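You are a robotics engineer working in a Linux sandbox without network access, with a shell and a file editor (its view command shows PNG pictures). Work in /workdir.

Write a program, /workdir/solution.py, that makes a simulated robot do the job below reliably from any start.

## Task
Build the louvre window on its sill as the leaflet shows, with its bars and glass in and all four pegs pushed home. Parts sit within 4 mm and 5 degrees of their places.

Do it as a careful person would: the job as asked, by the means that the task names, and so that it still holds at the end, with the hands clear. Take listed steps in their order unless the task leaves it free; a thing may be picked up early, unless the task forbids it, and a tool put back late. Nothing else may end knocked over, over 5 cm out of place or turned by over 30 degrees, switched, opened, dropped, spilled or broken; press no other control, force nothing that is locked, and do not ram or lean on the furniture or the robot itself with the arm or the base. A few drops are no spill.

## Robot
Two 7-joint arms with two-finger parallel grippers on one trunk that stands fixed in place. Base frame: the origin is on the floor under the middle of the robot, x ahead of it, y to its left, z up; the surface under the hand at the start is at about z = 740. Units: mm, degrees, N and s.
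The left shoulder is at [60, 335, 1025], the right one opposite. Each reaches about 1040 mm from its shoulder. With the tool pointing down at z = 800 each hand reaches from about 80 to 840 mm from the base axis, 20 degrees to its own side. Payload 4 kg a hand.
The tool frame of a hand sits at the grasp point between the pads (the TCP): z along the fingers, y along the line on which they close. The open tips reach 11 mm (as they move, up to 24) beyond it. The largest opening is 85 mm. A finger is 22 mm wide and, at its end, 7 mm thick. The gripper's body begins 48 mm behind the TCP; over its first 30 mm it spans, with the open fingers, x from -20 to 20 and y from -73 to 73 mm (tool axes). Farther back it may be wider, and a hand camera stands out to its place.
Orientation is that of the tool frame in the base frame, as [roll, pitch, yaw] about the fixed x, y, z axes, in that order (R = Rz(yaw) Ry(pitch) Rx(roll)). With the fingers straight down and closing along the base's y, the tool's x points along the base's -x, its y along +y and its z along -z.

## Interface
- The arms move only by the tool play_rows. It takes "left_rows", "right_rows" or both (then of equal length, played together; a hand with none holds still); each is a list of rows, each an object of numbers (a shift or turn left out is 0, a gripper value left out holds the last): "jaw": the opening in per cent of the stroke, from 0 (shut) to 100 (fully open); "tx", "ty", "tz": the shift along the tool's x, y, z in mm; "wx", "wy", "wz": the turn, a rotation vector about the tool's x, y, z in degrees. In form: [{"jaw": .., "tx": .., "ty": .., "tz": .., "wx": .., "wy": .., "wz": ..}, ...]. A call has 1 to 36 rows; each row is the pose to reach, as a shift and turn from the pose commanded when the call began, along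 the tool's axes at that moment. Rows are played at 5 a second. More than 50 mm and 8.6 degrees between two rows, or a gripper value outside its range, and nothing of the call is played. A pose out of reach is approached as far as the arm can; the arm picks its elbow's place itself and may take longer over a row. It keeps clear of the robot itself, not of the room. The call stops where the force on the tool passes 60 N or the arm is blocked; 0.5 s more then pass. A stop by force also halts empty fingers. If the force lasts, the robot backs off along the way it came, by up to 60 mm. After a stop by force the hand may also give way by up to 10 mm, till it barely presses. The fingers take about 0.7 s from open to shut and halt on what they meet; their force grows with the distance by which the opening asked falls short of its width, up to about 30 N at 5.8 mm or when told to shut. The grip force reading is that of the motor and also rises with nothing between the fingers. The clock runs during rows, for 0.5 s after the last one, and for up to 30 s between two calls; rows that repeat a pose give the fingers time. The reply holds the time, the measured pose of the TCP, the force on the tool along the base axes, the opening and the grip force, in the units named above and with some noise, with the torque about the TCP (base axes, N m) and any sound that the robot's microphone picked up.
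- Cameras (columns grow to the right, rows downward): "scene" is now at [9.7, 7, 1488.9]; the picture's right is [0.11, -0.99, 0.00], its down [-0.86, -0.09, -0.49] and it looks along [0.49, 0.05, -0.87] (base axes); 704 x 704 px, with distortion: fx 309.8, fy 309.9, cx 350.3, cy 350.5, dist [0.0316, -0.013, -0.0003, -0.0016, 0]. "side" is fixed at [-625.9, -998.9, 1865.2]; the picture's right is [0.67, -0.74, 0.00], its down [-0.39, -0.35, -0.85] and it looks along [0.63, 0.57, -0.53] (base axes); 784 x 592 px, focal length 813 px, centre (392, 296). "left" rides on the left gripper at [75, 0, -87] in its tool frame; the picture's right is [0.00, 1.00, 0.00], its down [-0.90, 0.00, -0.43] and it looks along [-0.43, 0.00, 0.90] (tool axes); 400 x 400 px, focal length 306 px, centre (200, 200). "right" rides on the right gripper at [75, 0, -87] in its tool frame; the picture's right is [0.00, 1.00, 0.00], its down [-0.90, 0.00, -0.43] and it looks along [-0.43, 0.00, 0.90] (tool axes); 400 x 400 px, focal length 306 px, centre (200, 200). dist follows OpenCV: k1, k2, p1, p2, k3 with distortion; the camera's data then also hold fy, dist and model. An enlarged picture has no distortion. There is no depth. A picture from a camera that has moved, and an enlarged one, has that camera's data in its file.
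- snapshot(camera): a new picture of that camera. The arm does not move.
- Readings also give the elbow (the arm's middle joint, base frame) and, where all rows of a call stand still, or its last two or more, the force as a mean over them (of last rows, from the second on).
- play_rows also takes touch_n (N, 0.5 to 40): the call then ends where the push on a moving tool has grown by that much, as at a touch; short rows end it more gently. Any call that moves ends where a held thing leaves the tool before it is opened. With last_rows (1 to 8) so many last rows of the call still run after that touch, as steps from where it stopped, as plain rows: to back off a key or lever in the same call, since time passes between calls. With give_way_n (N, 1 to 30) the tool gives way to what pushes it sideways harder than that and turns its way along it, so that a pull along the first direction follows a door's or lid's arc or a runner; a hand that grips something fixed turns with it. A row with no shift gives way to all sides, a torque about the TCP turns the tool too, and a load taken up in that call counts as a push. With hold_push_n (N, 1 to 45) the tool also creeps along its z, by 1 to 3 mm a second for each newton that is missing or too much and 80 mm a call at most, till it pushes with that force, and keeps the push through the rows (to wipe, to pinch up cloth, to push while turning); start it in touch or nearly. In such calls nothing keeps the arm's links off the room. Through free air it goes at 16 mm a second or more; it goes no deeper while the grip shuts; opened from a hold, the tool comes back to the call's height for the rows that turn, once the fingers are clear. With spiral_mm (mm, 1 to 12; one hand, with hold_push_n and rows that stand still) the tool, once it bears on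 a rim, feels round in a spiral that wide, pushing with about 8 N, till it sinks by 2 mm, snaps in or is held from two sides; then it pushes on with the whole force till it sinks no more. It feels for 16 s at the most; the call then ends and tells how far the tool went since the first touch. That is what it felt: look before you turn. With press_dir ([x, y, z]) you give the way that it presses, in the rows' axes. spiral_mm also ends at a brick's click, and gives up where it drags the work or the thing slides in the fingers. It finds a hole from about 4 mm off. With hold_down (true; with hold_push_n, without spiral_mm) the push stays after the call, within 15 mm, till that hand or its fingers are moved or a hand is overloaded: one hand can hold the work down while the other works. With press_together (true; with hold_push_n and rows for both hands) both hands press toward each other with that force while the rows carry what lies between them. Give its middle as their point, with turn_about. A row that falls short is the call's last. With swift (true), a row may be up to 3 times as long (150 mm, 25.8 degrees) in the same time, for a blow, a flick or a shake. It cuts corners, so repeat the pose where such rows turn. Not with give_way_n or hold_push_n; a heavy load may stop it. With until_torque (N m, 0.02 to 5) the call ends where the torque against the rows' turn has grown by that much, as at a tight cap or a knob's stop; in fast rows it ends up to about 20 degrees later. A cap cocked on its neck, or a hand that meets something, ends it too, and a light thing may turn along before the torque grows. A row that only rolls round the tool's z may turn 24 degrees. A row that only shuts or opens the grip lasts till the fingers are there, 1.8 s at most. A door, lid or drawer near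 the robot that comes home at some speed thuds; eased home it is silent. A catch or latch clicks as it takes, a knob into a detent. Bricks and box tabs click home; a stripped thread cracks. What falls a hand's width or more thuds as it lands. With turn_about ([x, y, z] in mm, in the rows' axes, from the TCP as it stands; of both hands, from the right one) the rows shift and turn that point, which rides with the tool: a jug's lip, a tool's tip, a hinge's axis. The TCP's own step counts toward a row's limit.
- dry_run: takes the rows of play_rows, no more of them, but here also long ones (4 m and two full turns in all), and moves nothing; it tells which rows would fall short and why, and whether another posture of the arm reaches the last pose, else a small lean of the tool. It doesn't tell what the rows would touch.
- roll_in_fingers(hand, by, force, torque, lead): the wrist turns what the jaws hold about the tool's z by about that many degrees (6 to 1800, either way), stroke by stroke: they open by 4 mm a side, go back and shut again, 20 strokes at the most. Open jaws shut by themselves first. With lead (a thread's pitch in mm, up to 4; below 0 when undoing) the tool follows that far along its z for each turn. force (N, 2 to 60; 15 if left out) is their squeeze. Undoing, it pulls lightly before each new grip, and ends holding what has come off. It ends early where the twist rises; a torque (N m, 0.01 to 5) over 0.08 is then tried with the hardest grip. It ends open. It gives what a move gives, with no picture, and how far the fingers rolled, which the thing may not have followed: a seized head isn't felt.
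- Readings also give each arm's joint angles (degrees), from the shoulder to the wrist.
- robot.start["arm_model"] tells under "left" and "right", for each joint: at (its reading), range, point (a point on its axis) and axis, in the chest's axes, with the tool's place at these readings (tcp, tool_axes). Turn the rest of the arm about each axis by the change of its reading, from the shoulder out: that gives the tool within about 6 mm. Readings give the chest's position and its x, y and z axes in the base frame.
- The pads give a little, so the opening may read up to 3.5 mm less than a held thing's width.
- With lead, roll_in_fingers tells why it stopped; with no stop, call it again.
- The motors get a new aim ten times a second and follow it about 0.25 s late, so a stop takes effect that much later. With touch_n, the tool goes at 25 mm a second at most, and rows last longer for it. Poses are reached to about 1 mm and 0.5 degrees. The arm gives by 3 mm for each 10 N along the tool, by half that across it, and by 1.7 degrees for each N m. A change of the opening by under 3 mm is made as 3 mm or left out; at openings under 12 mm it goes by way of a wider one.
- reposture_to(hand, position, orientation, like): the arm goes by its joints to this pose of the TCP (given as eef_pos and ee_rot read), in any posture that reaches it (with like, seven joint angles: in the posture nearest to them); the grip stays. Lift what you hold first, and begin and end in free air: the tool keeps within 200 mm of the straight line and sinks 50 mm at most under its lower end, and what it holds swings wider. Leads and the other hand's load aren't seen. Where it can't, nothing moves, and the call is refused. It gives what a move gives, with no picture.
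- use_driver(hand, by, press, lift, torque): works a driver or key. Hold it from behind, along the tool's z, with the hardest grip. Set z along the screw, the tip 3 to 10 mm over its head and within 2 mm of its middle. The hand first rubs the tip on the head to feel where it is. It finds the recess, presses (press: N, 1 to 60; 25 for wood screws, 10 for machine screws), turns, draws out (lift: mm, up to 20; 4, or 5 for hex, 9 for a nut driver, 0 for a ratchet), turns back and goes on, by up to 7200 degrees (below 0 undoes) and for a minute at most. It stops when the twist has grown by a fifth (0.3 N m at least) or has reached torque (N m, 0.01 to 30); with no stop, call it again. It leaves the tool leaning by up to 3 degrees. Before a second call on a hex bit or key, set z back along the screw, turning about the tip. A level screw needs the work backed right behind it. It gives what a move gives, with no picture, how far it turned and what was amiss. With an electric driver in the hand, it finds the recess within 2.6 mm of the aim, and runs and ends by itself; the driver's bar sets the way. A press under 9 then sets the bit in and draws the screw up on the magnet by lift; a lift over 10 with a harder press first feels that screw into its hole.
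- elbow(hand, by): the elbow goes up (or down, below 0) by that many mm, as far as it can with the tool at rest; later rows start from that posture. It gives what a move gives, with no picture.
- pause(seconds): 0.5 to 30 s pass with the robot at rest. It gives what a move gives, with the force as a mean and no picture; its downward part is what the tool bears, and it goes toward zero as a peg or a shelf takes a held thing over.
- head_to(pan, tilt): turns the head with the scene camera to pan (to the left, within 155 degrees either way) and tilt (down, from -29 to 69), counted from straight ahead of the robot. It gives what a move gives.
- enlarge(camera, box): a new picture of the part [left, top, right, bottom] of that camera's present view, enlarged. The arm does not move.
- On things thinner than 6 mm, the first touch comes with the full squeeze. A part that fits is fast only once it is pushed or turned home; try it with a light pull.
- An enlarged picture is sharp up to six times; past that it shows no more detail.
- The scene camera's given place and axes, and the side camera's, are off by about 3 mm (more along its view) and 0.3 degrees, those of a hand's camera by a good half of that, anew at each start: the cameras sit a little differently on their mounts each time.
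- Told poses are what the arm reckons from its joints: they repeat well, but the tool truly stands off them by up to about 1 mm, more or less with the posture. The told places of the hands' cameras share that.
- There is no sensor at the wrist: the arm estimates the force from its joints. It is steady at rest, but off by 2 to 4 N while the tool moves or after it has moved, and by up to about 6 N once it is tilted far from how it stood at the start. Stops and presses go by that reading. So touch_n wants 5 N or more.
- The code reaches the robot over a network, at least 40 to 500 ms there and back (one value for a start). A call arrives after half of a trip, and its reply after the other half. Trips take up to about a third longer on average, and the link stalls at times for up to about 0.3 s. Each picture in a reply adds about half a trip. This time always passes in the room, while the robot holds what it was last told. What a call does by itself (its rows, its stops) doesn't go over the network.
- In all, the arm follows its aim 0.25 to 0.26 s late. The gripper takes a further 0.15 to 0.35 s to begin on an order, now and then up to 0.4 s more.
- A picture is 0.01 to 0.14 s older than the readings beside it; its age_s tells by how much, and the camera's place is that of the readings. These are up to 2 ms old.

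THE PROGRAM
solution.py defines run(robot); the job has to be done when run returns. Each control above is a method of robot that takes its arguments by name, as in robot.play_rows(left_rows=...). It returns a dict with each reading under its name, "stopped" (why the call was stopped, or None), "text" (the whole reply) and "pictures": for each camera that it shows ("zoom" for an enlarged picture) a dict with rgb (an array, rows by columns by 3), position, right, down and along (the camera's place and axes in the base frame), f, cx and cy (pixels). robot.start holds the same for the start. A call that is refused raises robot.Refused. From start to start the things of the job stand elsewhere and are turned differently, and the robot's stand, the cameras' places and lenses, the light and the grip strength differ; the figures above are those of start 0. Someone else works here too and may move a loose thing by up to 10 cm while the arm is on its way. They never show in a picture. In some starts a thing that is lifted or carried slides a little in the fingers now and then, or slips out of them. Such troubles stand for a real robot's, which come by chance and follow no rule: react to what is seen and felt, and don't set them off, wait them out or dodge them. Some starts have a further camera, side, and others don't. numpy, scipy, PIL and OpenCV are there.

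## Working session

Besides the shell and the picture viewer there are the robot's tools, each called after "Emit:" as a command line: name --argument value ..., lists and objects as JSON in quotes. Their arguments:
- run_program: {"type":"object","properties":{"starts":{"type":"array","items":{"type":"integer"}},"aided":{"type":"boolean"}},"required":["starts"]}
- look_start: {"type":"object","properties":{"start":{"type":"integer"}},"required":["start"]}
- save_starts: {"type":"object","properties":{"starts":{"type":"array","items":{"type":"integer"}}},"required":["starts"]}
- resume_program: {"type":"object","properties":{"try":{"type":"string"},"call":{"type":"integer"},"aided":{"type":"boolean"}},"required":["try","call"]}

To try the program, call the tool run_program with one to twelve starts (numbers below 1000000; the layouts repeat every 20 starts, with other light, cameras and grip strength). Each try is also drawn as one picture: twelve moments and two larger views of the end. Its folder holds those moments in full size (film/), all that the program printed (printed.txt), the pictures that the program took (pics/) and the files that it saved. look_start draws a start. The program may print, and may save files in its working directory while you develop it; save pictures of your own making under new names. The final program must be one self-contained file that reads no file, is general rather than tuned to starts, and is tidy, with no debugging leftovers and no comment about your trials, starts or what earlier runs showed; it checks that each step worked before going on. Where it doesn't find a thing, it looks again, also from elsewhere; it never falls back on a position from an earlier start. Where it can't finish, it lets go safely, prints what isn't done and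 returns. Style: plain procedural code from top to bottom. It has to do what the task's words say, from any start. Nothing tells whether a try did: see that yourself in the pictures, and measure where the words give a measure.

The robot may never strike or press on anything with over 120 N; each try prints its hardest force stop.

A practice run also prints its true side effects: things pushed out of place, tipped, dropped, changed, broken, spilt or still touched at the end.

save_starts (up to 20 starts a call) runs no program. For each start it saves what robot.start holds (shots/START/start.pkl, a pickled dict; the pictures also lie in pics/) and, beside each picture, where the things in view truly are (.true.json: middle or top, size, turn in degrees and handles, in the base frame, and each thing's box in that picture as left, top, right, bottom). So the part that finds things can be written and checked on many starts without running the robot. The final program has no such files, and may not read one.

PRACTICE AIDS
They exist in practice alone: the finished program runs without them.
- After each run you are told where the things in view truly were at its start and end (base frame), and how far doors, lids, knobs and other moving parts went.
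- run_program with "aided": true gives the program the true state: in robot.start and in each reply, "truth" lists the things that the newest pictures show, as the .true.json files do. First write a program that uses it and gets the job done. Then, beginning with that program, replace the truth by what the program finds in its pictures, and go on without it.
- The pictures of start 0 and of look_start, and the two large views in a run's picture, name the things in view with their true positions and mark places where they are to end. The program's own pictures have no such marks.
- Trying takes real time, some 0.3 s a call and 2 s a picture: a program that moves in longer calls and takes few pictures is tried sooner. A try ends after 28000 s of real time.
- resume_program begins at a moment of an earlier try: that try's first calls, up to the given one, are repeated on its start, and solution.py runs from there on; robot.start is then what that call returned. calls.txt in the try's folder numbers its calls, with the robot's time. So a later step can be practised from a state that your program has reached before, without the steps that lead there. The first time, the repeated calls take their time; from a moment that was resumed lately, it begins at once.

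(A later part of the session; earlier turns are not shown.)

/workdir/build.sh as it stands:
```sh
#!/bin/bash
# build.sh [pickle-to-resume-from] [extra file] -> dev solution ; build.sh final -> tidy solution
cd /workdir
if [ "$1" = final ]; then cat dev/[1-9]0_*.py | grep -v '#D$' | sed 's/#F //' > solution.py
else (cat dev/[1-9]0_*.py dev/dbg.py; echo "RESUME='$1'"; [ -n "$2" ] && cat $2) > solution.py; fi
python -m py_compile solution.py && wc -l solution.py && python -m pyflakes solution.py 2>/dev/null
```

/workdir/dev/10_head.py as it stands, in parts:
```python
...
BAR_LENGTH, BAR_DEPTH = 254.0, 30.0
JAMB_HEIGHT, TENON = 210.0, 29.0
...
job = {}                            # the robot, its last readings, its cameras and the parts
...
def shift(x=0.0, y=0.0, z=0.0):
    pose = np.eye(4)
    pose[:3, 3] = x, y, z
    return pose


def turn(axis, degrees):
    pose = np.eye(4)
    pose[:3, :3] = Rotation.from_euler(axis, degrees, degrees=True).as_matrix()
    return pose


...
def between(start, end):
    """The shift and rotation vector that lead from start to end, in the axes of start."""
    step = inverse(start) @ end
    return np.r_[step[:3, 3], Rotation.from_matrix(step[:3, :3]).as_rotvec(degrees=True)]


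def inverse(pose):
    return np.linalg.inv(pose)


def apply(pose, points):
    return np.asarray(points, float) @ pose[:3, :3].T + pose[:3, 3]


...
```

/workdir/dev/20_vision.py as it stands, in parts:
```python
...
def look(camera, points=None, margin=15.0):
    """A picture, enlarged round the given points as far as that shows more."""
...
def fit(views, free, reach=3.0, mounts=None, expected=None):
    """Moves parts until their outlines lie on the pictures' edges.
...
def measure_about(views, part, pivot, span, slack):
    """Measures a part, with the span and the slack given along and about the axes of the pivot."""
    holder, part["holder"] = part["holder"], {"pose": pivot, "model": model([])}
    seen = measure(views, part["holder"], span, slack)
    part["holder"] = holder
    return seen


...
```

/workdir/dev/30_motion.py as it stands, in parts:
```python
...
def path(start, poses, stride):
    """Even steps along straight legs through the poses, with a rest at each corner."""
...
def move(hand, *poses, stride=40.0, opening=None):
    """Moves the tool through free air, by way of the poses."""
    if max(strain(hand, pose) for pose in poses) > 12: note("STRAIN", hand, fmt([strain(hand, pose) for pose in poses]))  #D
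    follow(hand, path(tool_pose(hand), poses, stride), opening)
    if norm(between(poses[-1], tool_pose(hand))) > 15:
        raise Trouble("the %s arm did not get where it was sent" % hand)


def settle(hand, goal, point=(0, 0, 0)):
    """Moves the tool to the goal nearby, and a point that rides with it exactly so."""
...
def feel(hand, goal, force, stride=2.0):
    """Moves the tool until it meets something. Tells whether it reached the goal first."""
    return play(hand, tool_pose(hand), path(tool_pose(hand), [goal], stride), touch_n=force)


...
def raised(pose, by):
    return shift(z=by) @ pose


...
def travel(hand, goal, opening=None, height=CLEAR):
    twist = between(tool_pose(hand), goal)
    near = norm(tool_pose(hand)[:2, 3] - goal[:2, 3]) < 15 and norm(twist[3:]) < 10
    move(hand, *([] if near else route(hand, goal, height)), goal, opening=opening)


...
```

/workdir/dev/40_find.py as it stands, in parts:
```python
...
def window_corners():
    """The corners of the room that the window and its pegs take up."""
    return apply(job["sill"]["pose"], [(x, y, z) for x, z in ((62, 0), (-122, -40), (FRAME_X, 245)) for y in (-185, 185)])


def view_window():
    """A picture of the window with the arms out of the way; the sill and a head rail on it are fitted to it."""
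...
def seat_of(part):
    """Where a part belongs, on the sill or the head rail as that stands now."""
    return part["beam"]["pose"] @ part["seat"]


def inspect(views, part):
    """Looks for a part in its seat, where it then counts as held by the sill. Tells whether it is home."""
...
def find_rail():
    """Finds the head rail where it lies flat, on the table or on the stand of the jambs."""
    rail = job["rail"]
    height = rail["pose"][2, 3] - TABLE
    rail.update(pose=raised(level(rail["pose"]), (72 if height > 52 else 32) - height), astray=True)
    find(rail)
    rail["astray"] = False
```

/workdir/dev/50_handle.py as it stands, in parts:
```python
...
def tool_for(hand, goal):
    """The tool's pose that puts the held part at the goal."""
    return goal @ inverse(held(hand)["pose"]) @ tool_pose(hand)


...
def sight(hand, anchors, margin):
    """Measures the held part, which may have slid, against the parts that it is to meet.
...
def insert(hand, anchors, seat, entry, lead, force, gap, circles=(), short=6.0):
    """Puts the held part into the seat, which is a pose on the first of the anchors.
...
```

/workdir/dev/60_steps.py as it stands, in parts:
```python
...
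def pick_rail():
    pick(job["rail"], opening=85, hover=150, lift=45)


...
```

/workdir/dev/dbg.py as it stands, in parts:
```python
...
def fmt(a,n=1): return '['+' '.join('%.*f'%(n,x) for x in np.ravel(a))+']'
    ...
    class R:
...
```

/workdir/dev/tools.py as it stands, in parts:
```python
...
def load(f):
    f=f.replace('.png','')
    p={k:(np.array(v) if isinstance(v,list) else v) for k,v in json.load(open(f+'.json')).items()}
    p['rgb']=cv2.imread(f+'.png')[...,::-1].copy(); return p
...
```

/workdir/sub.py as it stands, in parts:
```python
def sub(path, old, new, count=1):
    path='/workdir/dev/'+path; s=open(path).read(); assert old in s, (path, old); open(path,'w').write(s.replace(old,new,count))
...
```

View /workdir/start0/pics/000_scene.png

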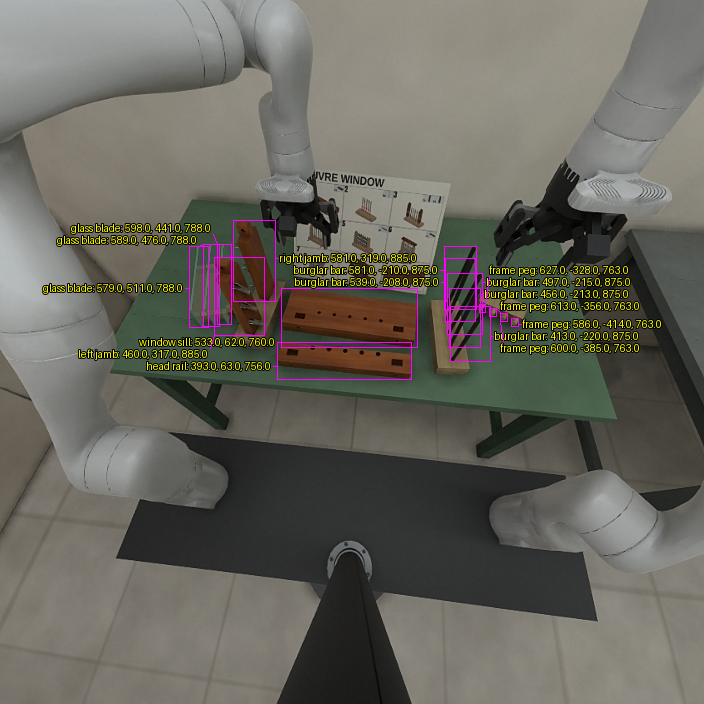

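```bash
cd /workdir; grep -h LEANS runs/04[0-5]*/log.txt runs/03[5-9]*/log.txt /dev/null -H | cut -c1-150 | sed 's/runs.//; s/.log.txt//' | head -150; cat runs/046_start55/printed.txt | head -30
```

```text
040_start61:375 LEANS [-0.2 -0.1] [-0.2 0.5] [0.1 0.5] [-6.2 -4.1] [-0.0 -0.2]
040_start61:386 LEANS [-0.2 -0.1] [-0.2 0.5] [0.1 0.5] [-6.0 4.4] [-0.0 -0.2]
040_start61:395 LEANS [-0.3 -0.1] [-0.2 0.5] [0.1 0.5] [0.4 -0.2] [-0.1 -0.2]
040_start77:381 LEANS [-2.3 6.5] [-0.1 0.1] [-5.6 -6.7] [0.4 -0.2] [0.3 -0.2]
040_start77:400 LEANS [0.3 -0.3] [-0.1 0.1] [0.4 0.5] [0.4 -0.2] [0.3 -0.2]
045_start22:401 LEANS [0.2 0.4] [-6.2 -0.4] [6.6 0.8] [7.1 -5.8] [0.2 -0.1]
045_start22:434 LEANS [0.2 0.4] [-4.4 -1.2] [-0.0 -0.0] [1.1 0.4] [-0.0 -0.1]
045_start22:446 LEANS [0.4 0.4] [-0.0 -0.1] [0.1 -0.0] [1.2 0.2] [0.3 -0.1]
045_start55:399 LEANS [6.1 2.5] [4.7 -5.1] [6.0 -0.2] [0.4 0.4] [0.4 0.2]
045_start55:425 LEANS [0.5 0.5] [-4.3 0.9] [-4.7 2.3] [0.5 0.4] [7.2 -0.1]
045_start55:453 LEANS [0.5 0.4] [0.6 0.5] [4.7 1.8] [0.4 0.4] [-6.1 -2.4]
045_start55:473 LEANS [0.5 0.4] [0.6 0.5] [0.4 0.2] [0.5 0.4] [7.0 0.3]
045_start55:486 LEANS [0.5 0.5] [0.6 0.6] [0.3 0.2] [0.4 0.4] [-5.6 -0.7]
045_start55:498 LEANS [0.5 0.4] [0.6 0.5] [0.4 0.2] [0.4 0.4] [7.2 0.1]
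045_start55:509 LEANS [0.5 0.4] [0.6 0.5] [0.4 0.1] [0.4 0.4] [-5.9 -0.9]
045_start55:519 LEANS [0.5 0.4] [0.6 0.5] [0.4 0.2] [0.4 0.4] [-5.7 1.4]
045_start55:530 LEANS [0.5 0.5] [0.6 0.5] [0.3 0.2] [0.4 0.4] [7.2 -0.1]
045_start55:541 LEANS [0.5 0.5] [0.6 0.6] [0.4 0.2] [0.4 0.4] [-6.1 -0.8]
045_start71:419 LEANS [0.2 6.2] [0.1 0.1] [-0.1 0.4] [-6.7 -5.6] [4.9 -6.7]
045_start71:448 LEANS [-6.0 -2.5] [0.1 0.0] [-0.1 0.4] [4.6 1.8] [0.4 0.5]
045_start71:467 LEANS [3.2 3.9] [0.0 0.0] [-0.2 0.4] [-5.4 6.4] [0.2 0.3]
045_start71:487 LEANS [5.1 -1.1] [0.1 0.0] [-0.1 0.4] [6.1 1.0] [0.3 0.2]
045_start71:507 LEANS [-0.3 -5.6] [0.0 0.1] [-0.2 0.4] [-5.4 3.1] [0.2 0.3]
045_start71:526 LEANS [-5.8 0.8] [0.1 0.0] [-0.1 0.4] [0.6 4.9] [0.3 0.2]
045_start71:546 LEANS [0.5 0.4] [0.0 0.1] [-0.2 0.4] [-2.7 2.6] [0.2 0.3]
045_start71:559 LEANS [0.5 0.3] [0.1 0.0] [-0.1 0.4] [-1.6 0.1] [0.3 0.3]
035_start54:343 LEANS [-5.4 0.2] [-5.6 -2.6] [0.2 0.3] [0.6 0.0] [0.8 5.7]
035_start54:372 LEANS [0.5 0.4] [-5.2 0.1] [0.2 0.2] [0.6 0.0] [-3.9 -0.7]
035_start54:391 LEANS [0.5 0.4] [-4.2 4.1] [0.2 0.3] [0.6 0.1] [0.8 0.1]
035_start54:402 LEANS [0.5 0.4] [0.7 0.0] [0.2 0.3] [0.6 0.1] [0.6 -0.1]
1 [6 3]>[-4 0] [5 -5]>[-5 -0] [6 -0]>UP [-6 0]>[-6 -5] [7 -0]>[6 -6]
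4 [-4 0]>[-5 -3] [-5 -0]>[-4 5] [6 -2]>[-5 3] [-6 -5]>[-6 -4] [6 -6]>[-6 -1]
3 [-5 -3]>[-5 -3] [-4 5]>UP [-5 2]>[-4 -4] [-6 -4]>UP [-6 -1]>[5 -6]
2 [-5 -3]>UP [6 5]>UP [-4 -4]>[1 5] [6 -2]>[5 2] [5 -6]>[7 1]
1 [-3 6]>UP [-5 3]>[-5 -2] [1 5]>UP [5 2]>[-6 1] [7 1]>[7 -0]
4 [3 -5]>[-5 0] [-5 -2]>[-5 -2] [-5 3]>[-5 1] [-6 1]>[7 -1] [0 0]>[7 -1]
3 [-5 0]>UP [-5 -2]>[-3 4] [-5 1]>[6 -2] [7 -1]>[0 -6] [7 -1]>[-2 4]
2 [-5 -2]>UP [-3 4]>[-5 0] [6 -2]>[6 -0] [0 -6]>[7 -1] [-2 4]>[7 -1]
1 [6 2]>[6 3] [-5 0]>UP [6 -0]>UP [7 -1]>UP [7 -1]>[-4 -1]
4 [6 3]>[-4 -2] [-1 -5]>[-4 1] [-5 -2]>[-5 0] [-3 6]>UP [7 -0]>[-6 -0]
3 [-4 -2]>[-4 -2] [-4 1]>UP [-5 0]>UP [1 -6]>UP [-6 -0]>[7 -0]
2 [1 0]>[6 1] [-0 6]>UP [-5 1]>UP [8 6]>[7 2] [7 -0]>[-6 -1]
1 [6 1]>UP [-5 3]>[-5 0] [2 5]>UP [7 2]>[-3 -5] [-6 -1]>[5 2]
4 [-1 6]>UP [-5 0]>[-5 -1] [-1 -5]>UP [-3 -5]>UP [5 2]>[7 -2]
3 [-2 6]>[5 3] [-5 -1]>[-6 -3] [-5 0]>[0 -5] [6 -1]>UP [7 -2]>[0 5]
2 [5 3]>[5 -1] [-6 -4]>[-5 -2] [0 -5]>[-5 -2] [6 -1]>UP [0 5]>[-4 -1]
Not in place: head rail, peg, peg.
```

```bash
cd /workdir; awk '$1+0>=550 && $1+0<=640' runs/045_start55/log.txt | grep -v '^left\|^right\|^chest\|^head' | cut -c1-220 | head -60; ls runs/045_start55 | grep -v '^ov' | tr '\n' ' '; cat dev/off.py | head -80; cat dev/v.py mont.py
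```

```text
554 spot head rail [554] [507.1 320.1 812.0][-0.00 -0.00 -90.05] [0.1 -0.0 -0.0 -0.0 -0.0 -0.0] 0.99
555 spot head rail [555] [507.1 320.2 812.0][-0.00 -0.00 -90.04] [-0.1 0.1 -0.0 -0.0 -0.0 0.0] 1.00
557 spot head rail [557] [506.9 320.8 812.0][-0.00 -0.00 -89.97] [-0.5 -0.2 0.0 0.0 -0.0 0.1] 0.96
559 grip head rail [-0.2 2.5 0.0] [-25.9, 53.9, -48.2, 90.6, 38.2, 66.7, 146.9]
565 sight [564, 565] [0.3 0.4 -0.0 0.0 0.0 0.0] held [0.98] [1.00 0.98] anchors [0.00 0.86 0.00 0.76 0.00 0.88] ['[0.0 0.0 0.0]', '[-0.7 0.1 0.7]']
568 lined [0.33 -0.52 0.38] [0.19 -0.12 0.28] [3.7, 34.0, -37.5, 66.4, 9.9, 79.9, 61.1]
568 in [0.34 -0.57 34.38 0.19 -0.12 0.28] [-0.7 0.7 -4.4]
569    > play_rows ('l', '[528.9 64.4 1025.3]', '[0.0 2.1 -2.6]', 58.1) stopped in row 17 (left hand): TOUCH
570 in [0.31 0.26 9.18 -0.11 -0.31 0.22] [-0.7 1.6 -3.1]
571 in [0.30 0.35 8.88 -0.01 -0.21 0.20] [0.0 2.3 -1.7]
572    > play_rows ('l', '[528.9 64.3 1025.3]', '[-1.3 2.3 -2.7]', 58.1) stopped in row 4 (left hand): TOUCH
573 in [0.34 0.16 8.88 -0.01 -0.12 0.18] [-1.4 2.4 -3.3]
574 in [0.36 -0.04 8.88 -0.02 -0.21 0.10] [0.1 2.6 -0.6]
575    > play_rows ('l', '[528.5 64.1 1025.3]', '[-1.0 2.9 -2.4]', 58.1) stopped in row 4 (left hand): TOUCH
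576 in [0.15 0.13 8.98 -0.01 -0.02 0.16] [0.1 1.9 -3.5]
580 sight [579, 580] [-1.3 0.3 -0.1 -0.1 3.2 0.1] held [0.98] [1.00 0.97] anchors [0.00 0.85 0.00 0.61 0.00 0.87] ['[0.0 0.0 0.0]', '[-0.8 0.3 0.9]']
583 sight [582, 583] [0.1 -0.2 0.4 -0.0 0.0 -0.0] held [0.98] [1.00 0.98] anchors [0.00 0.83 0.00 0.59 0.00 0.88] ['[0.0 0.0 0.0]', '[-0.9 0.3 1.0]']
586 lined [-0.50 0.43 0.13] [-0.08 0.16 0.00] [6.6, 34.3, -35.7, 64.8, 11.8, 82.2, 59.9]
586 in [-0.46 0.40 34.13 -0.08 0.16 0.00] [-1.1 1.0 -4.1]
587    > play_rows ('l', '[529.3 63.2 1025.3]', '[-0.9 4.0 -2.3]', 58.1) stopped in row 17 (left hand): TOUCH
588 in [0.25 0.32 8.73 -0.28 0.07 0.01] [-0.1 4.1 -3.5]
589 in [0.64 0.45 8.33 -0.08 0.07 0.02] [0.3 2.1 1.5]
590    > play_rows ('l', '[529.0 63.3 1025.2]', '[-0.6 2.9 -1.7]', 58.1) stopped in row 5 (left hand): TOUCH
591 in [0.62 0.45 8.33 -0.08 -0.13 0.04] [-0.8 2.9 -3.4]
592 in [0.52 0.54 8.33 -0.08 0.07 -0.08] [1.0 2.6 -0.4]
593    > play_rows ('l', '[529.0 63.4 1025.2]', '[-0.4 2.3 -2.4]', 58.1) stopped in row 4 (left hand): TOUCH
594 in [0.61 0.55 8.33 -0.08 -0.03 0.03] [-0.5 2.2 -3.6]
598 sight [597, 598] [-1.1 0.1 -0.3 0.2 3.2 0.1] held [0.97] [1.00 0.97] anchors [0.00 0.89 0.00 0.83 0.00 0.89] ['[0.0 0.0 0.0]', '[-0.4 0.1 0.5]']
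601 sight [600, 601] [0.2 0.1 -0.3 -0.0 -0.0 0.1] held [0.98] [0.98 0.98] anchors [0.00 0.87 0.00 0.80 0.00 0.91] ['[0.0 -0.0 -0.0]', '[-0.4 0.1 0.6]']
603 lined [-0.04 0.48 -0.32] [-0.02 0.13 -0.06] [9.9, 34.9, -33.7, 62.9, 13.9, 84.6, 58.4]
603 in [-0.03 0.49 33.68 -0.02 0.13 -0.06] [0.1 1.2 -5.6]
604    > play_rows ('l', '[528.5 62.3 1025.5]', '[-0.5 2.4 -1.5]', 58.1) stopped in row 16 (left hand): TOUCH
605 in [0.10 0.33 9.27 -0.32 0.13 -0.16] [-0.5 2.2 -2.1]
606 in [0.07 0.40 9.08 -0.02 0.04 -0.15] [-1.4 2.7 0.8]
607    > play_rows ('l', '[528.5 62.3 1025.4]', '[-2.6 2.6 -2.1]', 58.1) stopped in row 5 (left hand): TOUCH
608 in [-0.03 0.29 9.07 -0.02 -0.16 -0.23] [-3.1 2.6 -3.1]
609 in [0.22 0.11 9.08 0.08 0.13 -0.06] [1.0 2.9 -0.5]
610    > play_rows ('l', '[528.4 62.2 1025.4]', '[0.2 2.6 -1.3]', 58.1) stopped in row 5 (left hand): TOUCH
611 in [-0.10 0.16 9.08 0.18 0.04 -0.15] [-0.3 2.6 -2.2]
612 TROUBLE the head rail does not go in
612 time_s: 1289.6
612 ==== SAVE trouble612 call 612
616    > play_rows ('l', '[528.5 68.5 1037.1]', '[0.1 6.4 -25.0]', 58.1) 
617    > play_rows ('l', '[509.9 274.7 1098.5]', '[-0.7 1.9 -34.3]', 58.1) 
618    > play_rows ('l', '[508.8 306.8 1051.4]', '[-1.8 -0.9 -22.2]', 61.6) stopped in row 7 (left hand): the force on the tool passed its limit at 67 N (the readings are from after the stop)
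619 SHORT left [38.8 -13.1 -197.1 1.2 -1.2 0.6] [-26.1, 37.0, -55.0, 68.8, 24.2, 97.2, 156.4] 0
620 spot sill [620] [562.9 60.7 780.0][-0.00 0.00 -4.80] [1.6 1.7 0.0 -0.0 0.0 2.9] 0.10
621 spot sill [621] [747.4 203.4 780.0][-0.00 0.00 -2.79] [165.5 167.7 0.0 0.0 0.0 4.9] 0.27
621 TROUBLE cannot find the sill
621 time_s: 1309.9
621 ==== SAVE trouble621 call 621
625 spot sill [625] [562.8 61.0 780.0][-0.00 0.00 -4.79] [1.5 1.9 0.0 -0.0 0.0 2.9] 0.11
626 spot sill [626] [757.6 191.4 780.0][-0.00 0.00 2.54] [177.2 157.2 0.0 0.0 0.0 10.2] 0.16
626 GAVE UP cannot find the sill
626 time_s: 1309.9
626 ==== SAVE trouble626 call 626
630    > play_rows ('l', '[509.3 308.2 1052.9]', '[-0.8 -0.8 -20.0]', 61.2) 
631    > play_rows ('l', '[509.8 309.7 1055.0]', '[1.2 -0.1 -24.0]', 60.0) stopped in row 3 (left hand): TOUCH
634    > play_rows ('l', '[508.1 310.6 1113.5]', '[0.3 0.9 0.0]', 73.0)  heard: thud
634 SHORT left [0.7 6.9 5.8 1.3 -0.4 -0.4] [-24.5, 35.3, -55.3, 59.0, 23.2, 106.8, 158.8] 0
calls.txt film film.png job_bar1_0.pkl job_bar2_0.pkl job_bar3_0.pkl job_bar4_0.pkl job_bar5_0.pkl job_glass_blade1_0.pkl job_glass_blade2_0.pkl job_glass_blade3_0.pkl job_head_rail1_0.pkl job_jamb1_0.pkl job_jamb2_0.pkl job_peg1_0.pkl job_peg1_1.pkl job_peg2_0.pkl job_peg2_1.pkl job_trouble612.pkl job_trouble621.pkl job_trouble626.pkl log.txt pics printed.txt solution.py views.pkl import sys; sys.path.insert(0,"/workdir/dev")
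import glob, time, pickle, sys
src=''.join(open(f).read() for f in sorted(glob.glob('/workdir/dev/[1-8]0_*.py')))
exec(compile(src,'lib','exec'))
np.set_printoptions(precision=2,suppress=True,linewidth=170)
def fmt(a,n=1): return '['+' '.join('%.*f'%(n,x) for x in np.ravel(a))+']'
def pp(P): return fmt(P[:3,3])+fmt(Rotation.from_matrix(P[:3,:3]).as_euler('xyz',degrees=True),2)
def unpack(d):
    v=dict(d); rgb=cv2.imdecode(d['rgb'],1); v['rgb']=rgb; v.update(develop(rgb)); return v
def survey(path):
    rec=pickle.load(open(path,'rb')); job.clear(); job.update(rec['job'],parts=[]); V={}
    for d in rec['views']: V.setdefault(d['tag'],[]).append(unpack(d))
    T={}
    for t in rec['truth']: T.setdefault(t['name'],[]).append(t)
    return V,T
def overlay(view,parts,size=600):
    k=size/view['rgb'].shape[0]; im=cv2.resize(view['rgb'][...,::-1],None,fx=k,fy=k,interpolation=cv2.INTER_CUBIC)
    for part in parts:
        P,way,off=match_edges(view,part,1.0)
        for u,o in zip(project(view,apply(part['pose'],P))*k-.5,off):
            cv2.circle(im,(int(u[0]*16),int(u[1]*16)),18,(0,255,0) if abs(o)<0.7 else (255,0,255),-1,cv2.LINE_AA,4)
    return im
def sheet(ims,cols,path='/tmp/a.png'):
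    ims=list(ims); ims+=[ims[0]*0]*(-len(ims)%cols)
    cv2.imwrite(path,np.vstack([np.hstack(ims[i:i+cols]) for i in range(0,len(ims),cols)]))

SILL=beam_model(124,370,40,-33,(18.8,28.8),5.25,-15); RAIL=beam_model(58,350,32,0,(19.6,29.6),6.4,-16)
def calib(V,T):
    s=T['window sill'][0]; r=T['head rail'][0]
    sill=new_part('sill',SILL,shift(*s['centre'][:2],780)@turn('z',s['yaw']+90)); rail=new_part('rail',RAIL,shift(*r['centre'][:2],772)@turn('z',r['yaw']+90))
    vs=V['sill']+V['rail']+V['cal']; fl=(10,10,0,0,0,5)
    for reach in(6,2):
        m=fit(vs,[(sill,fl),(rail,fl)],reach,{'scene':(4,4,6,.4,.4,.4),'left':(2,2,2,.25,.25,.25),'right':(2,2,2,.25,.25,.25)})
        for c in m: job[c]['mount']=m[c]
    for l in V.values():
        for v in l: v['pose']=v['told']@job[v['camera']]['mount']
    return sill,rail
def onplane(view,px,z):
    d=view['pose'][:3,:3]@np.r_[(np.array(px)-view['centre'])/view['f'],1]; e=view['pose'][:3,3]; return e+d*(z-e[2])/d[2]
def fit_params(views,part,make,p0,slack,pslack,reach=3):
    """joint fit of pose and model params (numeric derivative of the matched points by nearest counterpart)"""
    from scipy.spatial import cKDTree
    p=np.array(p0,float); prior=part['pose']
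    for reach in np.geomspace(reach,1,7):
        part['model']=make(p); rows=[];offs=[]
        for v in views:
            P,way,off=match_edges(v,part,reach); ok=np.isfinite(off); P,way,off=P[ok],way[ok],off[ok]
            if not len(P): continue
            loc=way@part['pose'][:3,:3]; row=[np.c_[loc,np.radians(np.cross(P,loc))]]
            for i in range(len(p)):
                q=p.copy(); q[i]+=0.02; e=outline(v,{**part,'model':make(q)},True)[:,:3]
                d=e[cKDTree(e).query(P)[1]]-P; d[norm(d)>0.2]=0; row.append(((d*loc).sum(1)/0.02)[:,None])
            rows.append(np.hstack(row)); offs.append(off)
        A=np.vstack(rows); b=np.concatenate(offs); sl=np.r_[slack,pslack]+1e-4; drift=np.r_[between(prior,part['pose']),p-p0]; st=np.zeros(len(sl))
        for sp in reach*np.array([1,.5,.3,.25]):
            W=A.T/(1+((b-A@st)/sp)**2)**2; st=np.linalg.solve(W@A+np.diag(sl**-2.),W@b-drift/sl**2)
        part['pose']=part['pose']@from_twist(st[:6]); p+=st[6:]
    part['model']=make(p); return p

def load_views(run):
    out={}
    with open('/workdir/runs/%s/views.pkl'%run,'rb') as f:
        while True:
            try: d=pickle.load(f)
            except EOFError: return out
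            out[d['id']]=d
def unpack2(d):
    v=dict(d); rgb=np.ascontiguousarray(cv2.imdecode(d['rgb'],1)[...,::-1]); v['rgb']=rgb; v.update(develop(rgb)); return v
def note(*a): print(*a)
def draw(*a): pass
def restore(run,name,d=None):
    job.clear(); job.update(pickle.load(open('/workdir/runs/%s/job_%s.pkl'%(run,name),'rb')))
    if d:
        for p,(n,P) in zip(job['parts'],d['parts']): p['pose']=P
exec(open('/workdir/dev/off.py').read())
V=load_views(sys.argv[1]); ids=[int(x) for x in sys.argv[2].split(',')]; size=int(sys.argv[3]) if len(sys.argv)>3 else 400
ims=[cv2.resize(cv2.imdecode(V[i]['rgb'],1),(size,size)) for i in ids]
for im,i in zip(ims,ids): cv2.putText(im,str(i),(5,20),0,.7,(0,255,255),2)
sheet(ims,min(4,len(ims)))
import sys
from PIL import Image, ImageDraw
# usage: mont.py out cols size files...
out,cols,size=sys.argv[1],int(sys.argv[2]),int(sys.argv[3]); fs=sys.argv[4:]
rows=(len(fs)+cols-1)//cols
ims=[Image.open(f).convert('RGB') for f in fs]
h=int(size*ims[0].height/ims[0].width)
W=Image.new('RGB',(cols*size,rows*h))
for j,(f,im) in enumerate(zip(fs,ims)):
    s=min(size/im.width,h/im.height)
    im=im.resize((int(im.width*s),int(im.height*s)),Image.LANCZOS)
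    ImageDraw.Draw(im).text((3,3),f.split('/')[-1],fill=(255,255,0))
    W.paste(im,((j%cols)*size,(j//cols)*h))
W.save(out)
```

```bash
cd /workdir; cat > dev/hook1.py <<'EOF'
def dev_hook():
    hand='left'; sill=job['sill']; rail=job['rail']; R=np.random.default_rng(1)
    def leans(views):
        out=[]
        for bar in job['bars']:
            inspect(views,bar); out.append(fmt(apply(inverse(sill['pose'])@bar['pose'],(0,0,BAR_LENGTH))[:2]-bar['seat'][:2,3]))
        return out
    def state(tag):
        views=[look('scene',window_corners(),20)]
        p=sill['pose']; fit(views,[(sill,(3,3,0,0,0,1))],2.0); d=between(p,sill['pose'])
        js=[]
        for j in job['jambs']:
            j['pose']=seat_of(j); measure_about(views,j,seat_of(j),(0,0,0,2.5,2.5,0),(.3,.3,.5,2,2,.5)); js.append(fmt(apply(inverse(seat_of(j))@j['pose'],(0,0,230))[:2]))
        print(tag,'sill',fmt(d[[0,1,5]]),'jambs',*js,'bars',*leans(views),'F',fmt(job['last']['left_force']),'rail',fmt(between(seat_of(rail),rail['pose'])))
    print('start',*leans(view_window()))
    find_rail(); pick_rail()
    travel(hand, tool_for(hand, raised(seat_of(rail), TENON + 25)), height=1100)
    for trial in range(4):
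        seat=seat_of(rail)
        move(hand, tool_for(hand, raised(seat, TENON + 25)),stride=10.)
        sight(hand,[sill,*job['jambs']],45)
        state('above')
        settle(hand, tool_for(hand, raised(seat, TENON + 5)))
        feel(hand, tool_for(hand, raised(seat, 19)),8)
        if trial==0:
            for x,y in((0,0),(3,0),(6,0),(0,0),(-3,0),(-6,0),(0,0),(0,3),(0,6),(0,0),(0,-3),(0,-6),(0,0)):
                move(hand,tool_for(hand,seat@shift(x,y,19)),stride=1.5); state('shift %d %d'%(x,y))
        for z in np.arange(18,7,-1.):
            r=4.5
            ps=[tool_for(hand,seat@shift(x*r,y*r,z-i/4)@shift(z=-32)@turn('x',1.5)@shift(z=32)) for i,(x,y) in enumerate(((1,1),(-1,1),(-1,-1),(1,-1)))]
            move(hand,*ps,stride=3.)
            print(z,fmt(job['last']['left_force']),end=' ')
        print()
        move(hand,tool_for(hand,raised(seat,7)),stride=2.)
        feel(hand,tool_for(hand,raised(seat,-4)),8); state('down')
        feel(hand,tool_for(hand,raised(seat,10)),12)
        a=R.uniform(0,6.28); o=shift(4*np.cos(a),4*np.sin(a))
        feel(hand,tool_for(hand,raised(seat@o,10)),12); feel(hand,tool_for(hand,raised(seat@o,18)),12); move(hand,tool_for(hand,raised(seat@inverse(o),18)),tool_for(hand,raised(seat,18)))
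        feel(hand,tool_for(hand,raised(seat,35)),12)
def build(): pass
EOF
./build.sh /workdir/runs/045_start55/job_head_rail1_0.pkl dev/hook1.py
```

```text
1926 solution.py
```

Emit:
resume_program --try "045_start55" --call 398

```text
start 55: the program ran to its end; ended at 1200 s after 112 calls; force stops 0; side effects: none; picture: runs/047_start55/film.png
truly, at the start (base frame, mm): window sill middle [559.0, 60.0, 760.0], turned -98.0 degrees; left jamb middle [445.0, 321.0, 885.0], turned -96.0 degrees; right jamb middle [566.0, 321.0, 885.0], turned -96.0 degrees; burglar bar middle [396.0, -219.0, 875.0], turned -91.0 degrees; burglar bar middle [439.0, -214.0, 875.0], turned -91.0 degrees; burglar bar middle [480.0, -219.0, 875.0], turned -91.0 degrees; burglar bar middle [523.0, -215.0, 875.0], turned -91.0 degrees; burglar bar middle [564.0, -220.0, 875.0], turned -91.0 degrees; glass blade middle [571.0, 499.0, 788.0], turned -3.0 degrees; glass blade middle [569.0, 463.0, 788.0], turned -3.0 degrees; glass blade middle [567.0, 427.0, 788.0], turned -3.0 degrees; head rail middle [396.0, 74.0, 756.0], turned -82.0 degrees; frame peg middle [620.0, -301.0, 763.0], turned -95.0 degrees; frame peg middle [617.0, -333.0, 763.0], turned -95.0 degrees; frame peg middle [614.0, -365.0, 763.0], turned -95.0 degrees; frame peg middle [611.0, -397.0, 763.0], turned -95.0 degrees
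truly, at the end (base frame, mm): window sill middle [551.0, 52.0, 760.0], turned -98.0 degrees; left jamb middle [536.0, 188.0, 885.0], turned -99.0 degrees; right jamb middle [499.0, -74.0, 885.0], turned -98.0 degrees; burglar bar middle [554.0, 143.0, 877.0], turned -89.0 degrees; burglar bar middle [547.0, 94.0, 877.0], turned -87.0 degrees; burglar bar middle [538.0, 54.0, 877.0], turned -86.0 degrees; burglar bar middle [529.0, 10.0, 877.0], turned -90.0 degrees; burglar bar middle [525.0, -33.0, 877.0], turned -89.0 degrees; glass blade middle [506.0, 59.0, 951.0], turned -98.0 degrees; glass blade middle [506.0, 60.0, 885.0], turned -98.0 degrees; glass blade middle [506.0, 60.0, 819.0], turned -98.0 degrees; head rail middle [514.0, 323.0, 796.0], turned -179.0 degrees; frame peg middle [620.0, -302.0, 763.0], turned -95.0 degrees; frame peg middle [617.0, -334.0, 763.0], turned -95.0 degrees; frame peg middle [486.0, -79.0, 765.0], turned -97.0 degrees; frame peg middle [526.0, 195.0, 766.0], turned -99.0 degrees
0.2] [-0.9 0.4] bars [0.1 0.9] [2.1 -5.3] [0.8 -0.8] [0.5 0.5] [0.6 0.3] F [1.7 1.4 -4.6] rail [-2.8 0.1 19.0 -0.2 0.2 0.1]
shift -6 0 sill [-0.0 0.1 0.0] jambs [-6.1 -0.1] [-4.1 0.5] bars [0.1 0.9] [2.1 -5.3] [0.6 -0.8] [0.5 0.5] [0.5 0.3] F [0.4 0.9 -4.2] rail [-7.1 0.1 18.9 0.0 -0.3 0.1]
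shift 0 0 sill [0.2 -0.0 -0.0] jambs [-0.8 -0.5] [1.2 0.4] bars [0.1 1.0] [2.1 -5.4] [0.7 -0.7] [0.5 0.5] [0.6 0.3] F [-0.7 0.9 -5.2] rail [0.3 0.0 18.6 -0.1 0.3 0.0]
shift 0 3 sill [-0.1 0.1 -0.0] jambs [-0.8 1.4] [-0.5 2.2] bars [0.2 1.0] [2.2 -5.3] [0.7 -0.8] [0.5 0.5] [0.7 0.3] F [-0.9 -0.5 -5.8] rail [0.2 2.8 19.1 -0.2 -0.2 0.1]
shift 0 6 sill [0.1 -0.1 0.0] jambs [-0.6 5.1] [1.4 5.4] bars [0.0 0.8] [2.1 -5.4] [0.7 -0.7] [0.6 0.5] [0.6 0.3] F [-1.1 1.6 -4.9] rail [-0.2 6.1 19.0 0.3 0.4 0.0]
shift 0 0 sill [-0.1 0.0 -0.0] jambs [-0.9 0.3] [1.2 0.5] bars [0.1 0.9] [2.1 -5.4] [0.7 -0.7] [0.5 0.5] [0.6 0.4] F [-1.4 2.5 -6.2] rail [0.4 0.6 19.0 0.0 -0.2 -0.1]
shift 0 -3 sill [0.0 0.0 0.0] jambs [-0.8 -2.3] [1.4 -2.5] bars [0.2 1.0] [2.1 -5.4] [0.7 -0.8] [0.5 0.5] [0.6 0.3] F [1.0 2.9 -4.4] rail [-0.1 -2.4 18.7 0.1 -0.2 -0.2]
shift 0 -6 sill [-0.0 -0.1 -0.0] jambs [-0.6 -6.0] [1.5 -6.1] bars [0.1 1.0] [2.1 -5.4] [0.8 -0.8] [0.5 0.6] [0.6 0.4] F [-0.4 2.5 -4.5] rail [-0.0 -6.4 19.4 0.0 0.3 -0.2]
shift 0 0 sill [0.1 0.1 0.0] jambs [-0.8 -0.9] [1.3 0.1] bars [0.1 0.8] [2.1 -5.5] [0.6 -0.9] [0.5 0.5] [0.6 0.3] F [-1.5 0.9 -5.3] rail [-0.3 -0.3 18.5 -0.2 -0.2 -0.2]
18.0 [-2.4 2.4 -2.8] 17.0 [-3.3 1.6 -4.5] 16.0 [-3.4 3.1 -4.3] 15.0 [-2.7 3.2 -4.1] 14.0 [-3.4 1.8 -4.9] 13.0 [-4.2 1.7 -3.2] 12.0 [-2.0 1.2 -3.7] 11.0 [-4.4 3.9 -4.5] 10.0 [-3.1 2.6 -4.3] 9.0 [-2.7 2.7 -4.0] 8.0 [-3.8 1.9 -3.6] 
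down sill [-0.1 -0.1 0.0] jambs [-0.7 -1.6] [1.4 -0.3] bars [0.1 0.6] [0.2 0.6] [0.3 0.7] [0.3 0.7] [0.3 0.6] F [0.2 1.3 -1.9] rail [0.6 0.2 0.6 0.0 -0.2 0.0]
above sill [0.1 0.1 0.0] jambs [0.2 -0.1] [0.5 0.1] bars [0.5 0.6] [0.5 0.7] [0.4 0.8] [0.6 0.6] [0.9 0.6] F [-2.0 1.3 -4.5] rail [-0.4 -0.8 47.0 -0.1 0.2 0.1]
18.0 [-3.7 2.9 -3.0] 17.0 [-4.3 2.4 -2.4] 16.0 [-5.4 3.0 -5.3] 15.0 [-4.7 1.1 -2.6] 14.0 [-4.4 2.0 0.2] 13.0 [-5.2 3.4 3.2] 12.0 [-3.9 3.3 4.6] 11.0 [-3.3 7.8 7.9] 10.0 [-3.8 12.6 9.8] 9.0 [-2.0 16.4 12.5] 8.0 [-4.1 19.3 19.9] 
down sill [-0.1 0.0 0.0] jambs [5.6 1.3] [8.7 -0.6] bars [0.4 -0.1] [0.3 0.2] [0.1 0.5] [0.1 1.7] [0.4 0.5] F [-1.7 4.4 -2.8] rail [0.4 -4.2 2.9 -0.3 -0.3 -0.2]
Stopping, as the left arm did not get where it was sent.
Not in place: head rail, peg, peg.
```

```bash
cd /workdir; cat runs/047_start55/printed.txt | head -8 | cut -c1-250; grep -v inspect runs/047_start55/log.txt | grep -v '^left\|^right\|^chest\|^head' | cut -c1-220
```

```text
start [5.7 3.3] [5.3 -4.4] [5.9 0.6] [0.4 0.4] [0.3 0.3]
above sill [0.1 0.0 0.0] jambs [0.6 0.1] [0.6 0.7] bars [0.5 1.1] [2.4 -5.3] [0.9 -0.6] [0.6 0.5] [1.1 0.4] F [-2.1 1.8 -4.5] rail [-0.6 -0.9 54.0 0.1 0.4 0.2]
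shift 0 0 sill [-0.0 -0.0 -0.0] jambs [-0.3 -0.4] [1.9 0.5] bars [0.1 0.8] [2.1 -5.3] [0.7 -0.8] [0.5 0.4] [0.6 0.3] F [-1.3 2.4 -4.4] rail [0.1 0.2 18.7 0.0 -0.1 -0.1]
shift 3 0 sill [-0.1 0.1 0.0] jambs [1.3 -0.5] [3.0 0.3] bars [-0.0 0.7] [2.1 -5.3] [0.7 -0.8] [0.5 0.5] [0.6 0.3] F [-3.4 2.8 -3.8] rail [2.2 -0.4 18.6 0.1 0.1 -0.0]
shift 6 0 sill [0.0 -0.1 -0.0] jambs [5.9 -0.0] [5.7 0.6] bars [0.1 1.0] [2.2 -5.3] [0.7 -1.1] [0.6 0.5] [0.6 0.3] F [-2.8 1.9 -2.7] rail [6.6 0.3 19.4 0.0 -0.0 -0.0]
shift 0 0 sill [-0.0 0.1 0.0] jambs [-0.2 -0.6] [1.9 0.3] bars [0.1 0.9] [2.1 -5.3] [0.6 -0.8] [0.5 0.5] [0.6 0.3] F [-0.4 1.6 -4.1] rail [0.5 -0.6 19.0 0.1 -0.1 0.0]
shift -3 0 sill [-0.0 -0.2 -0.0] jambs [-3.0 -0.2] [-0.9 0.4] bars [0.1 0.9] [2.1 -5.3] [0.8 -0.8] [0.5 0.5] [0.6 0.3] F [1.7 1.4 -4.6] rail [-2.8 0.1 19.0 -0.2 0.2 0.1]
shift -6 0 sill [-0.0 0.1 0.0] jambs [-6.1 -0.1] [-4.1 0.5] bars [0.1 0.9] [2.1 -5.3] [0.6 -0.8] [0.5 0.5] [0.5 0.3] F [0.4 0.9 -4.2] rail [-7.1 0.1 18.9 0.0 -0.3 0.1]
1 spot sill [1] [561.1 59.3 780.0][-0.00 0.00 -7.66] [0.0 0.0 0.0 -0.0 0.0 -0.0] 0.85
2 spot head rail [2] [507.1 320.1 812.0][-0.00 -0.00 -90.05] [0.1 -0.0 -0.0 -0.0 -0.0 -0.0] 0.99
3 spot head rail [3] [507.1 320.2 812.0][-0.00 -0.00 -90.03] [-0.1 0.0 -0.0 -0.0 -0.0 0.0] 1.00
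5 spot head rail [5] [506.8 320.8 812.0][-0.00 -0.00 -89.96] [-0.5 -0.3 -0.0 -0.0 -0.0 0.1] 0.98
7 grip head rail [1.2 0.3 1.0] [-26.5, 54.3, -49.3, 90.8, 39.1, 66.9, 145.8]
13 sight [12, 13] [0.1 0.5 -0.5 0.0 -0.0 0.0] held [0.97] [0.98 0.97] anchors [0.00 0.86 0.00 0.77 0.00 0.88] ['[0.0 -0.0 0.0]', '[-0.6 0.1 0.8]']
51    > play_rows ('l', '[531.9 58.4 1026.0]', '[-4.4 3.9 -4.5]', 58.1) 
56    > play_rows ('l', '[529.3 64.1 1016.4]', '[0.4 1.1 -1.3]', 58.1) stopped in row 7 (left hand): TOUCH
66 sight [65, 66] [-1.1 0.1 6.9 0.0 0.2 -0.0] held [0.97] [0.93 0.98] anchors [0.00 0.88 0.00 0.71 0.00 0.88] ['[0.0 0.0 0.0]', '[0.1 -0.3 -0.4]']
72    > play_rows ('l', '[532.1 58.1 1037.9]', '[-5.4 3.0 -5.3]', 58.1) 
77    > play_rows ('l', '[532.8 62.5 1033.8]', '[-3.3 7.8 7.9]', 58.1) 
78    > play_rows ('l', '[534.2 61.2 1033.9]', '[-3.8 12.6 9.8]', 58.1) 
79    > play_rows ('l', '[534.1 60.7 1033.8]', '[-2.0 16.4 12.5]', 58.1) 
80    > play_rows ('l', '[533.4 59.8 1033.6]', '[-4.1 19.3 19.9]', 58.1) 
81    > play_rows ('l', '[529.9 59.6 1033.1]', '[-0.7 11.1 21.0]', 58.1) 
81 SHORT left [5.1 -1.7 -2.3 1.0 0.2 0.3] [2.8, 34.8, -39.5, 69.4, 11.9, 76.1, 59.8] 0
82    > play_rows ('l', '[528.6 60.3 1025.7]', '[-1.7 4.5 -2.5]', 58.1) stopped in row 6 (left hand): TOUCH
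85    > play_rows ('l', '[529.6 64.0 1029.7]', '[-1.2 5.1 -14.6]', 58.1) 
86    > play_rows ('l', '[532.1 65.0 1031.0]', '[-2.4 8.1 -18.7]', 58.1) 
87    > play_rows ('l', '[532.1 63.0 1034.6]', '[-1.0 6.9 -26.6]', 58.1) 
88    > play_rows ('l', '[528.1 62.5 1037.3]', '[-1.1 4.9 -34.5]', 58.1) 
89    > play_rows ('l', '[529.2 62.1 1041.6]', '[-0.3 0.0 -37.2]', 58.1) 
90    > play_rows ('l', '[529.9 62.0 1040.3]', '[-5.6 1.3 -17.4]', 58.1) stopped in row 5 (left hand): the arm was blocked
91 SHORT left [-5.7 -0.5 37.6 -3.5 0.3 -0.6] [3.8, 37.4, -38.7, 63.6, 10.5, 83.1, 60.3] 0
91 GAVE UP the left arm did not get where it was sent
91 time_s: 1079.3
stops so far: 1
stopped in row 5 (left hand): the arm was blocked; the commanded pose is now the measured one
91 ==== SAVE trouble91 call 91
95    > play_rows ('l', '[525.9 62.6 1037.9]', '[-1.4 -0.3 -11.6]', 58.1) 
96    > play_rows ('l', '[528.3 62.2 1038.3]', '[-1.1 3.4 -12.2]', 58.1) 
97    > play_rows ('l', '[530.6 62.8 1040.0]', '[-7.1 5.6 -14.0]', 58.1) 
98    > play_rows ('l', '[532.2 62.6 1041.1]', '[-8.5 6.0 -16.6]', 58.1) 
101    > play_rows ('l', '[530.6 60.4 1033.7]', '[-9.4 1.1 0.5]', 58.1) 
102    > play_rows ('l', '[531.0 61.1 1033.7]', '[-9.2 -1.9 -1.9]', 58.1) 
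103    > play_rows ('l', '[531.1 63.3 1037.2]', '[-8.6 -6.7 -3.7]', 58.1) 
104    > play_rows ('l', '[527.9 64.1 1039.4]', '[-7.3 -5.8 -4.9]', 58.1) 
107 SHORT left [-2.1 1.4 -5.2 0.3 0.0 0.1] [-28.0, 50.9, -52.5, 87.5, 36.1, 73.3, 148.2] 0
108    > play_rows ('l', '[510.8 322.7 806.2]', '[0.6 1.6 2.0]', 58.1) stopped in row 19 (left hand): TOUCH
```

```bash
cd /workdir; python dev/v.py 047_start55 12,65,57,67,84 600 2>&1 | tail -2; python - <<'EOF'
import pickle
f=open('/workdir/runs/047_start55/views.pkl','rb'); o=[]
while True:
    try: d=pickle.load(f); o.append((d['id'],d['camera'][0]))
    except EOFError: break
print(o)
EOF
```

```text
                                 ~^^^
KeyError: 57
[(1, 's'), (2, 's'), (3, 's'), (5, 'l'), (12, 'l'), (13, 's'), (14, 's'), (19, 's'), (21, 's'), (23, 's'), (25, 's'), (27, 's'), (29, 's'), (31, 's'), (33, 's'), (35, 's'), (37, 's'), (39, 's'), (41, 's'), (43, 's'), (58, 's'), (65, 'l'), (66, 's'), (67, 's'), (84, 's'), (92, 's'), (93, 'l'), (94, 'r')]
```

```bash
cd /workdir; python dev/v.py 047_start55 12,65,58,84 500
```

```text
(no output)
```

View /tmp/a.png

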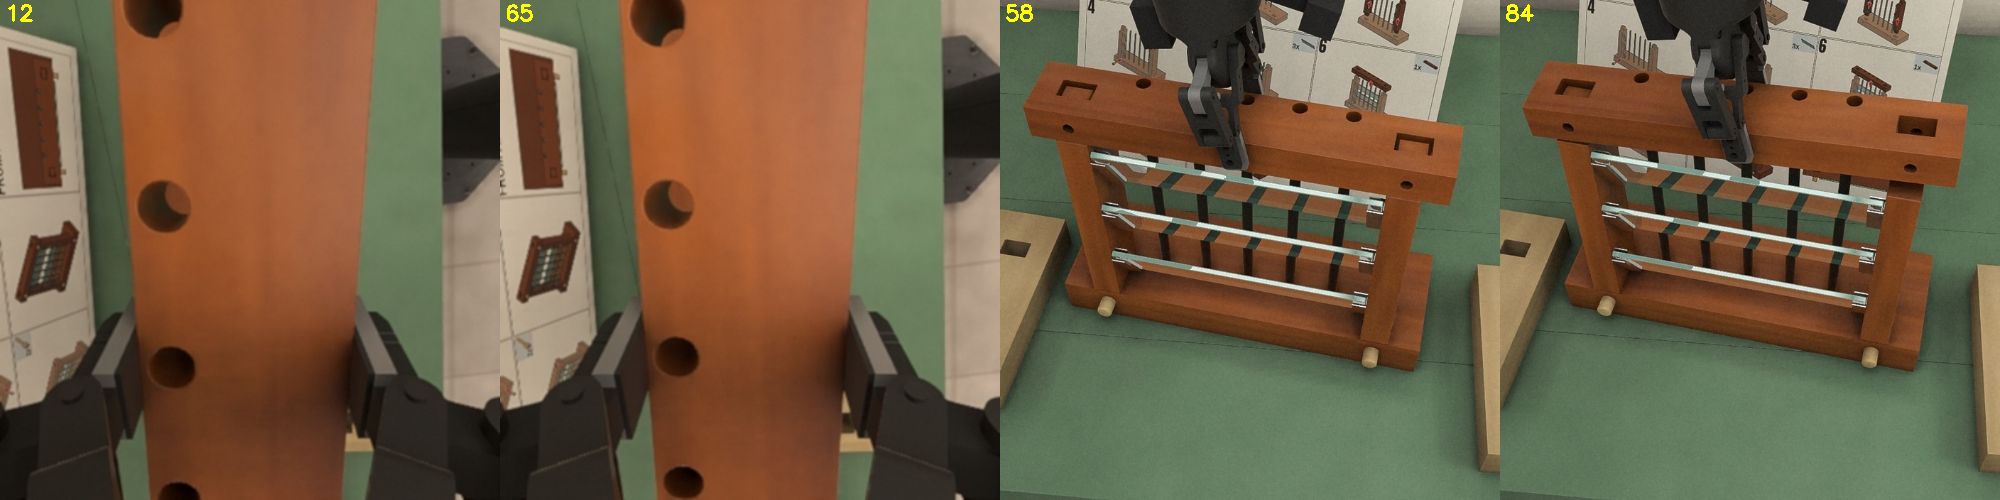

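```bash
cd /workdir; mkdir -p bak5; cp dev/[1-9]0_*.py dev/dbg.py bak5/; python - <<'EOF'
import sys; sys.path.insert(0,'/workdir')
from sub import *
import os
print(open('/workdir/sub.py').read())
EOF
```

```text
def sub(path, old, new, count=1):
    path='/workdir/dev/'+path; s=open(path).read(); assert old in s, (path, old); open(path,'w').write(s.replace(old,new,count))
def between(path, a, b, new):
    path='/workdir/dev/'+path; s=open(path).read(); i=s.index(a); j=s.index(b,i) if b else len(s); open(path,'w').write(s[:i]+new+s[j:])
```

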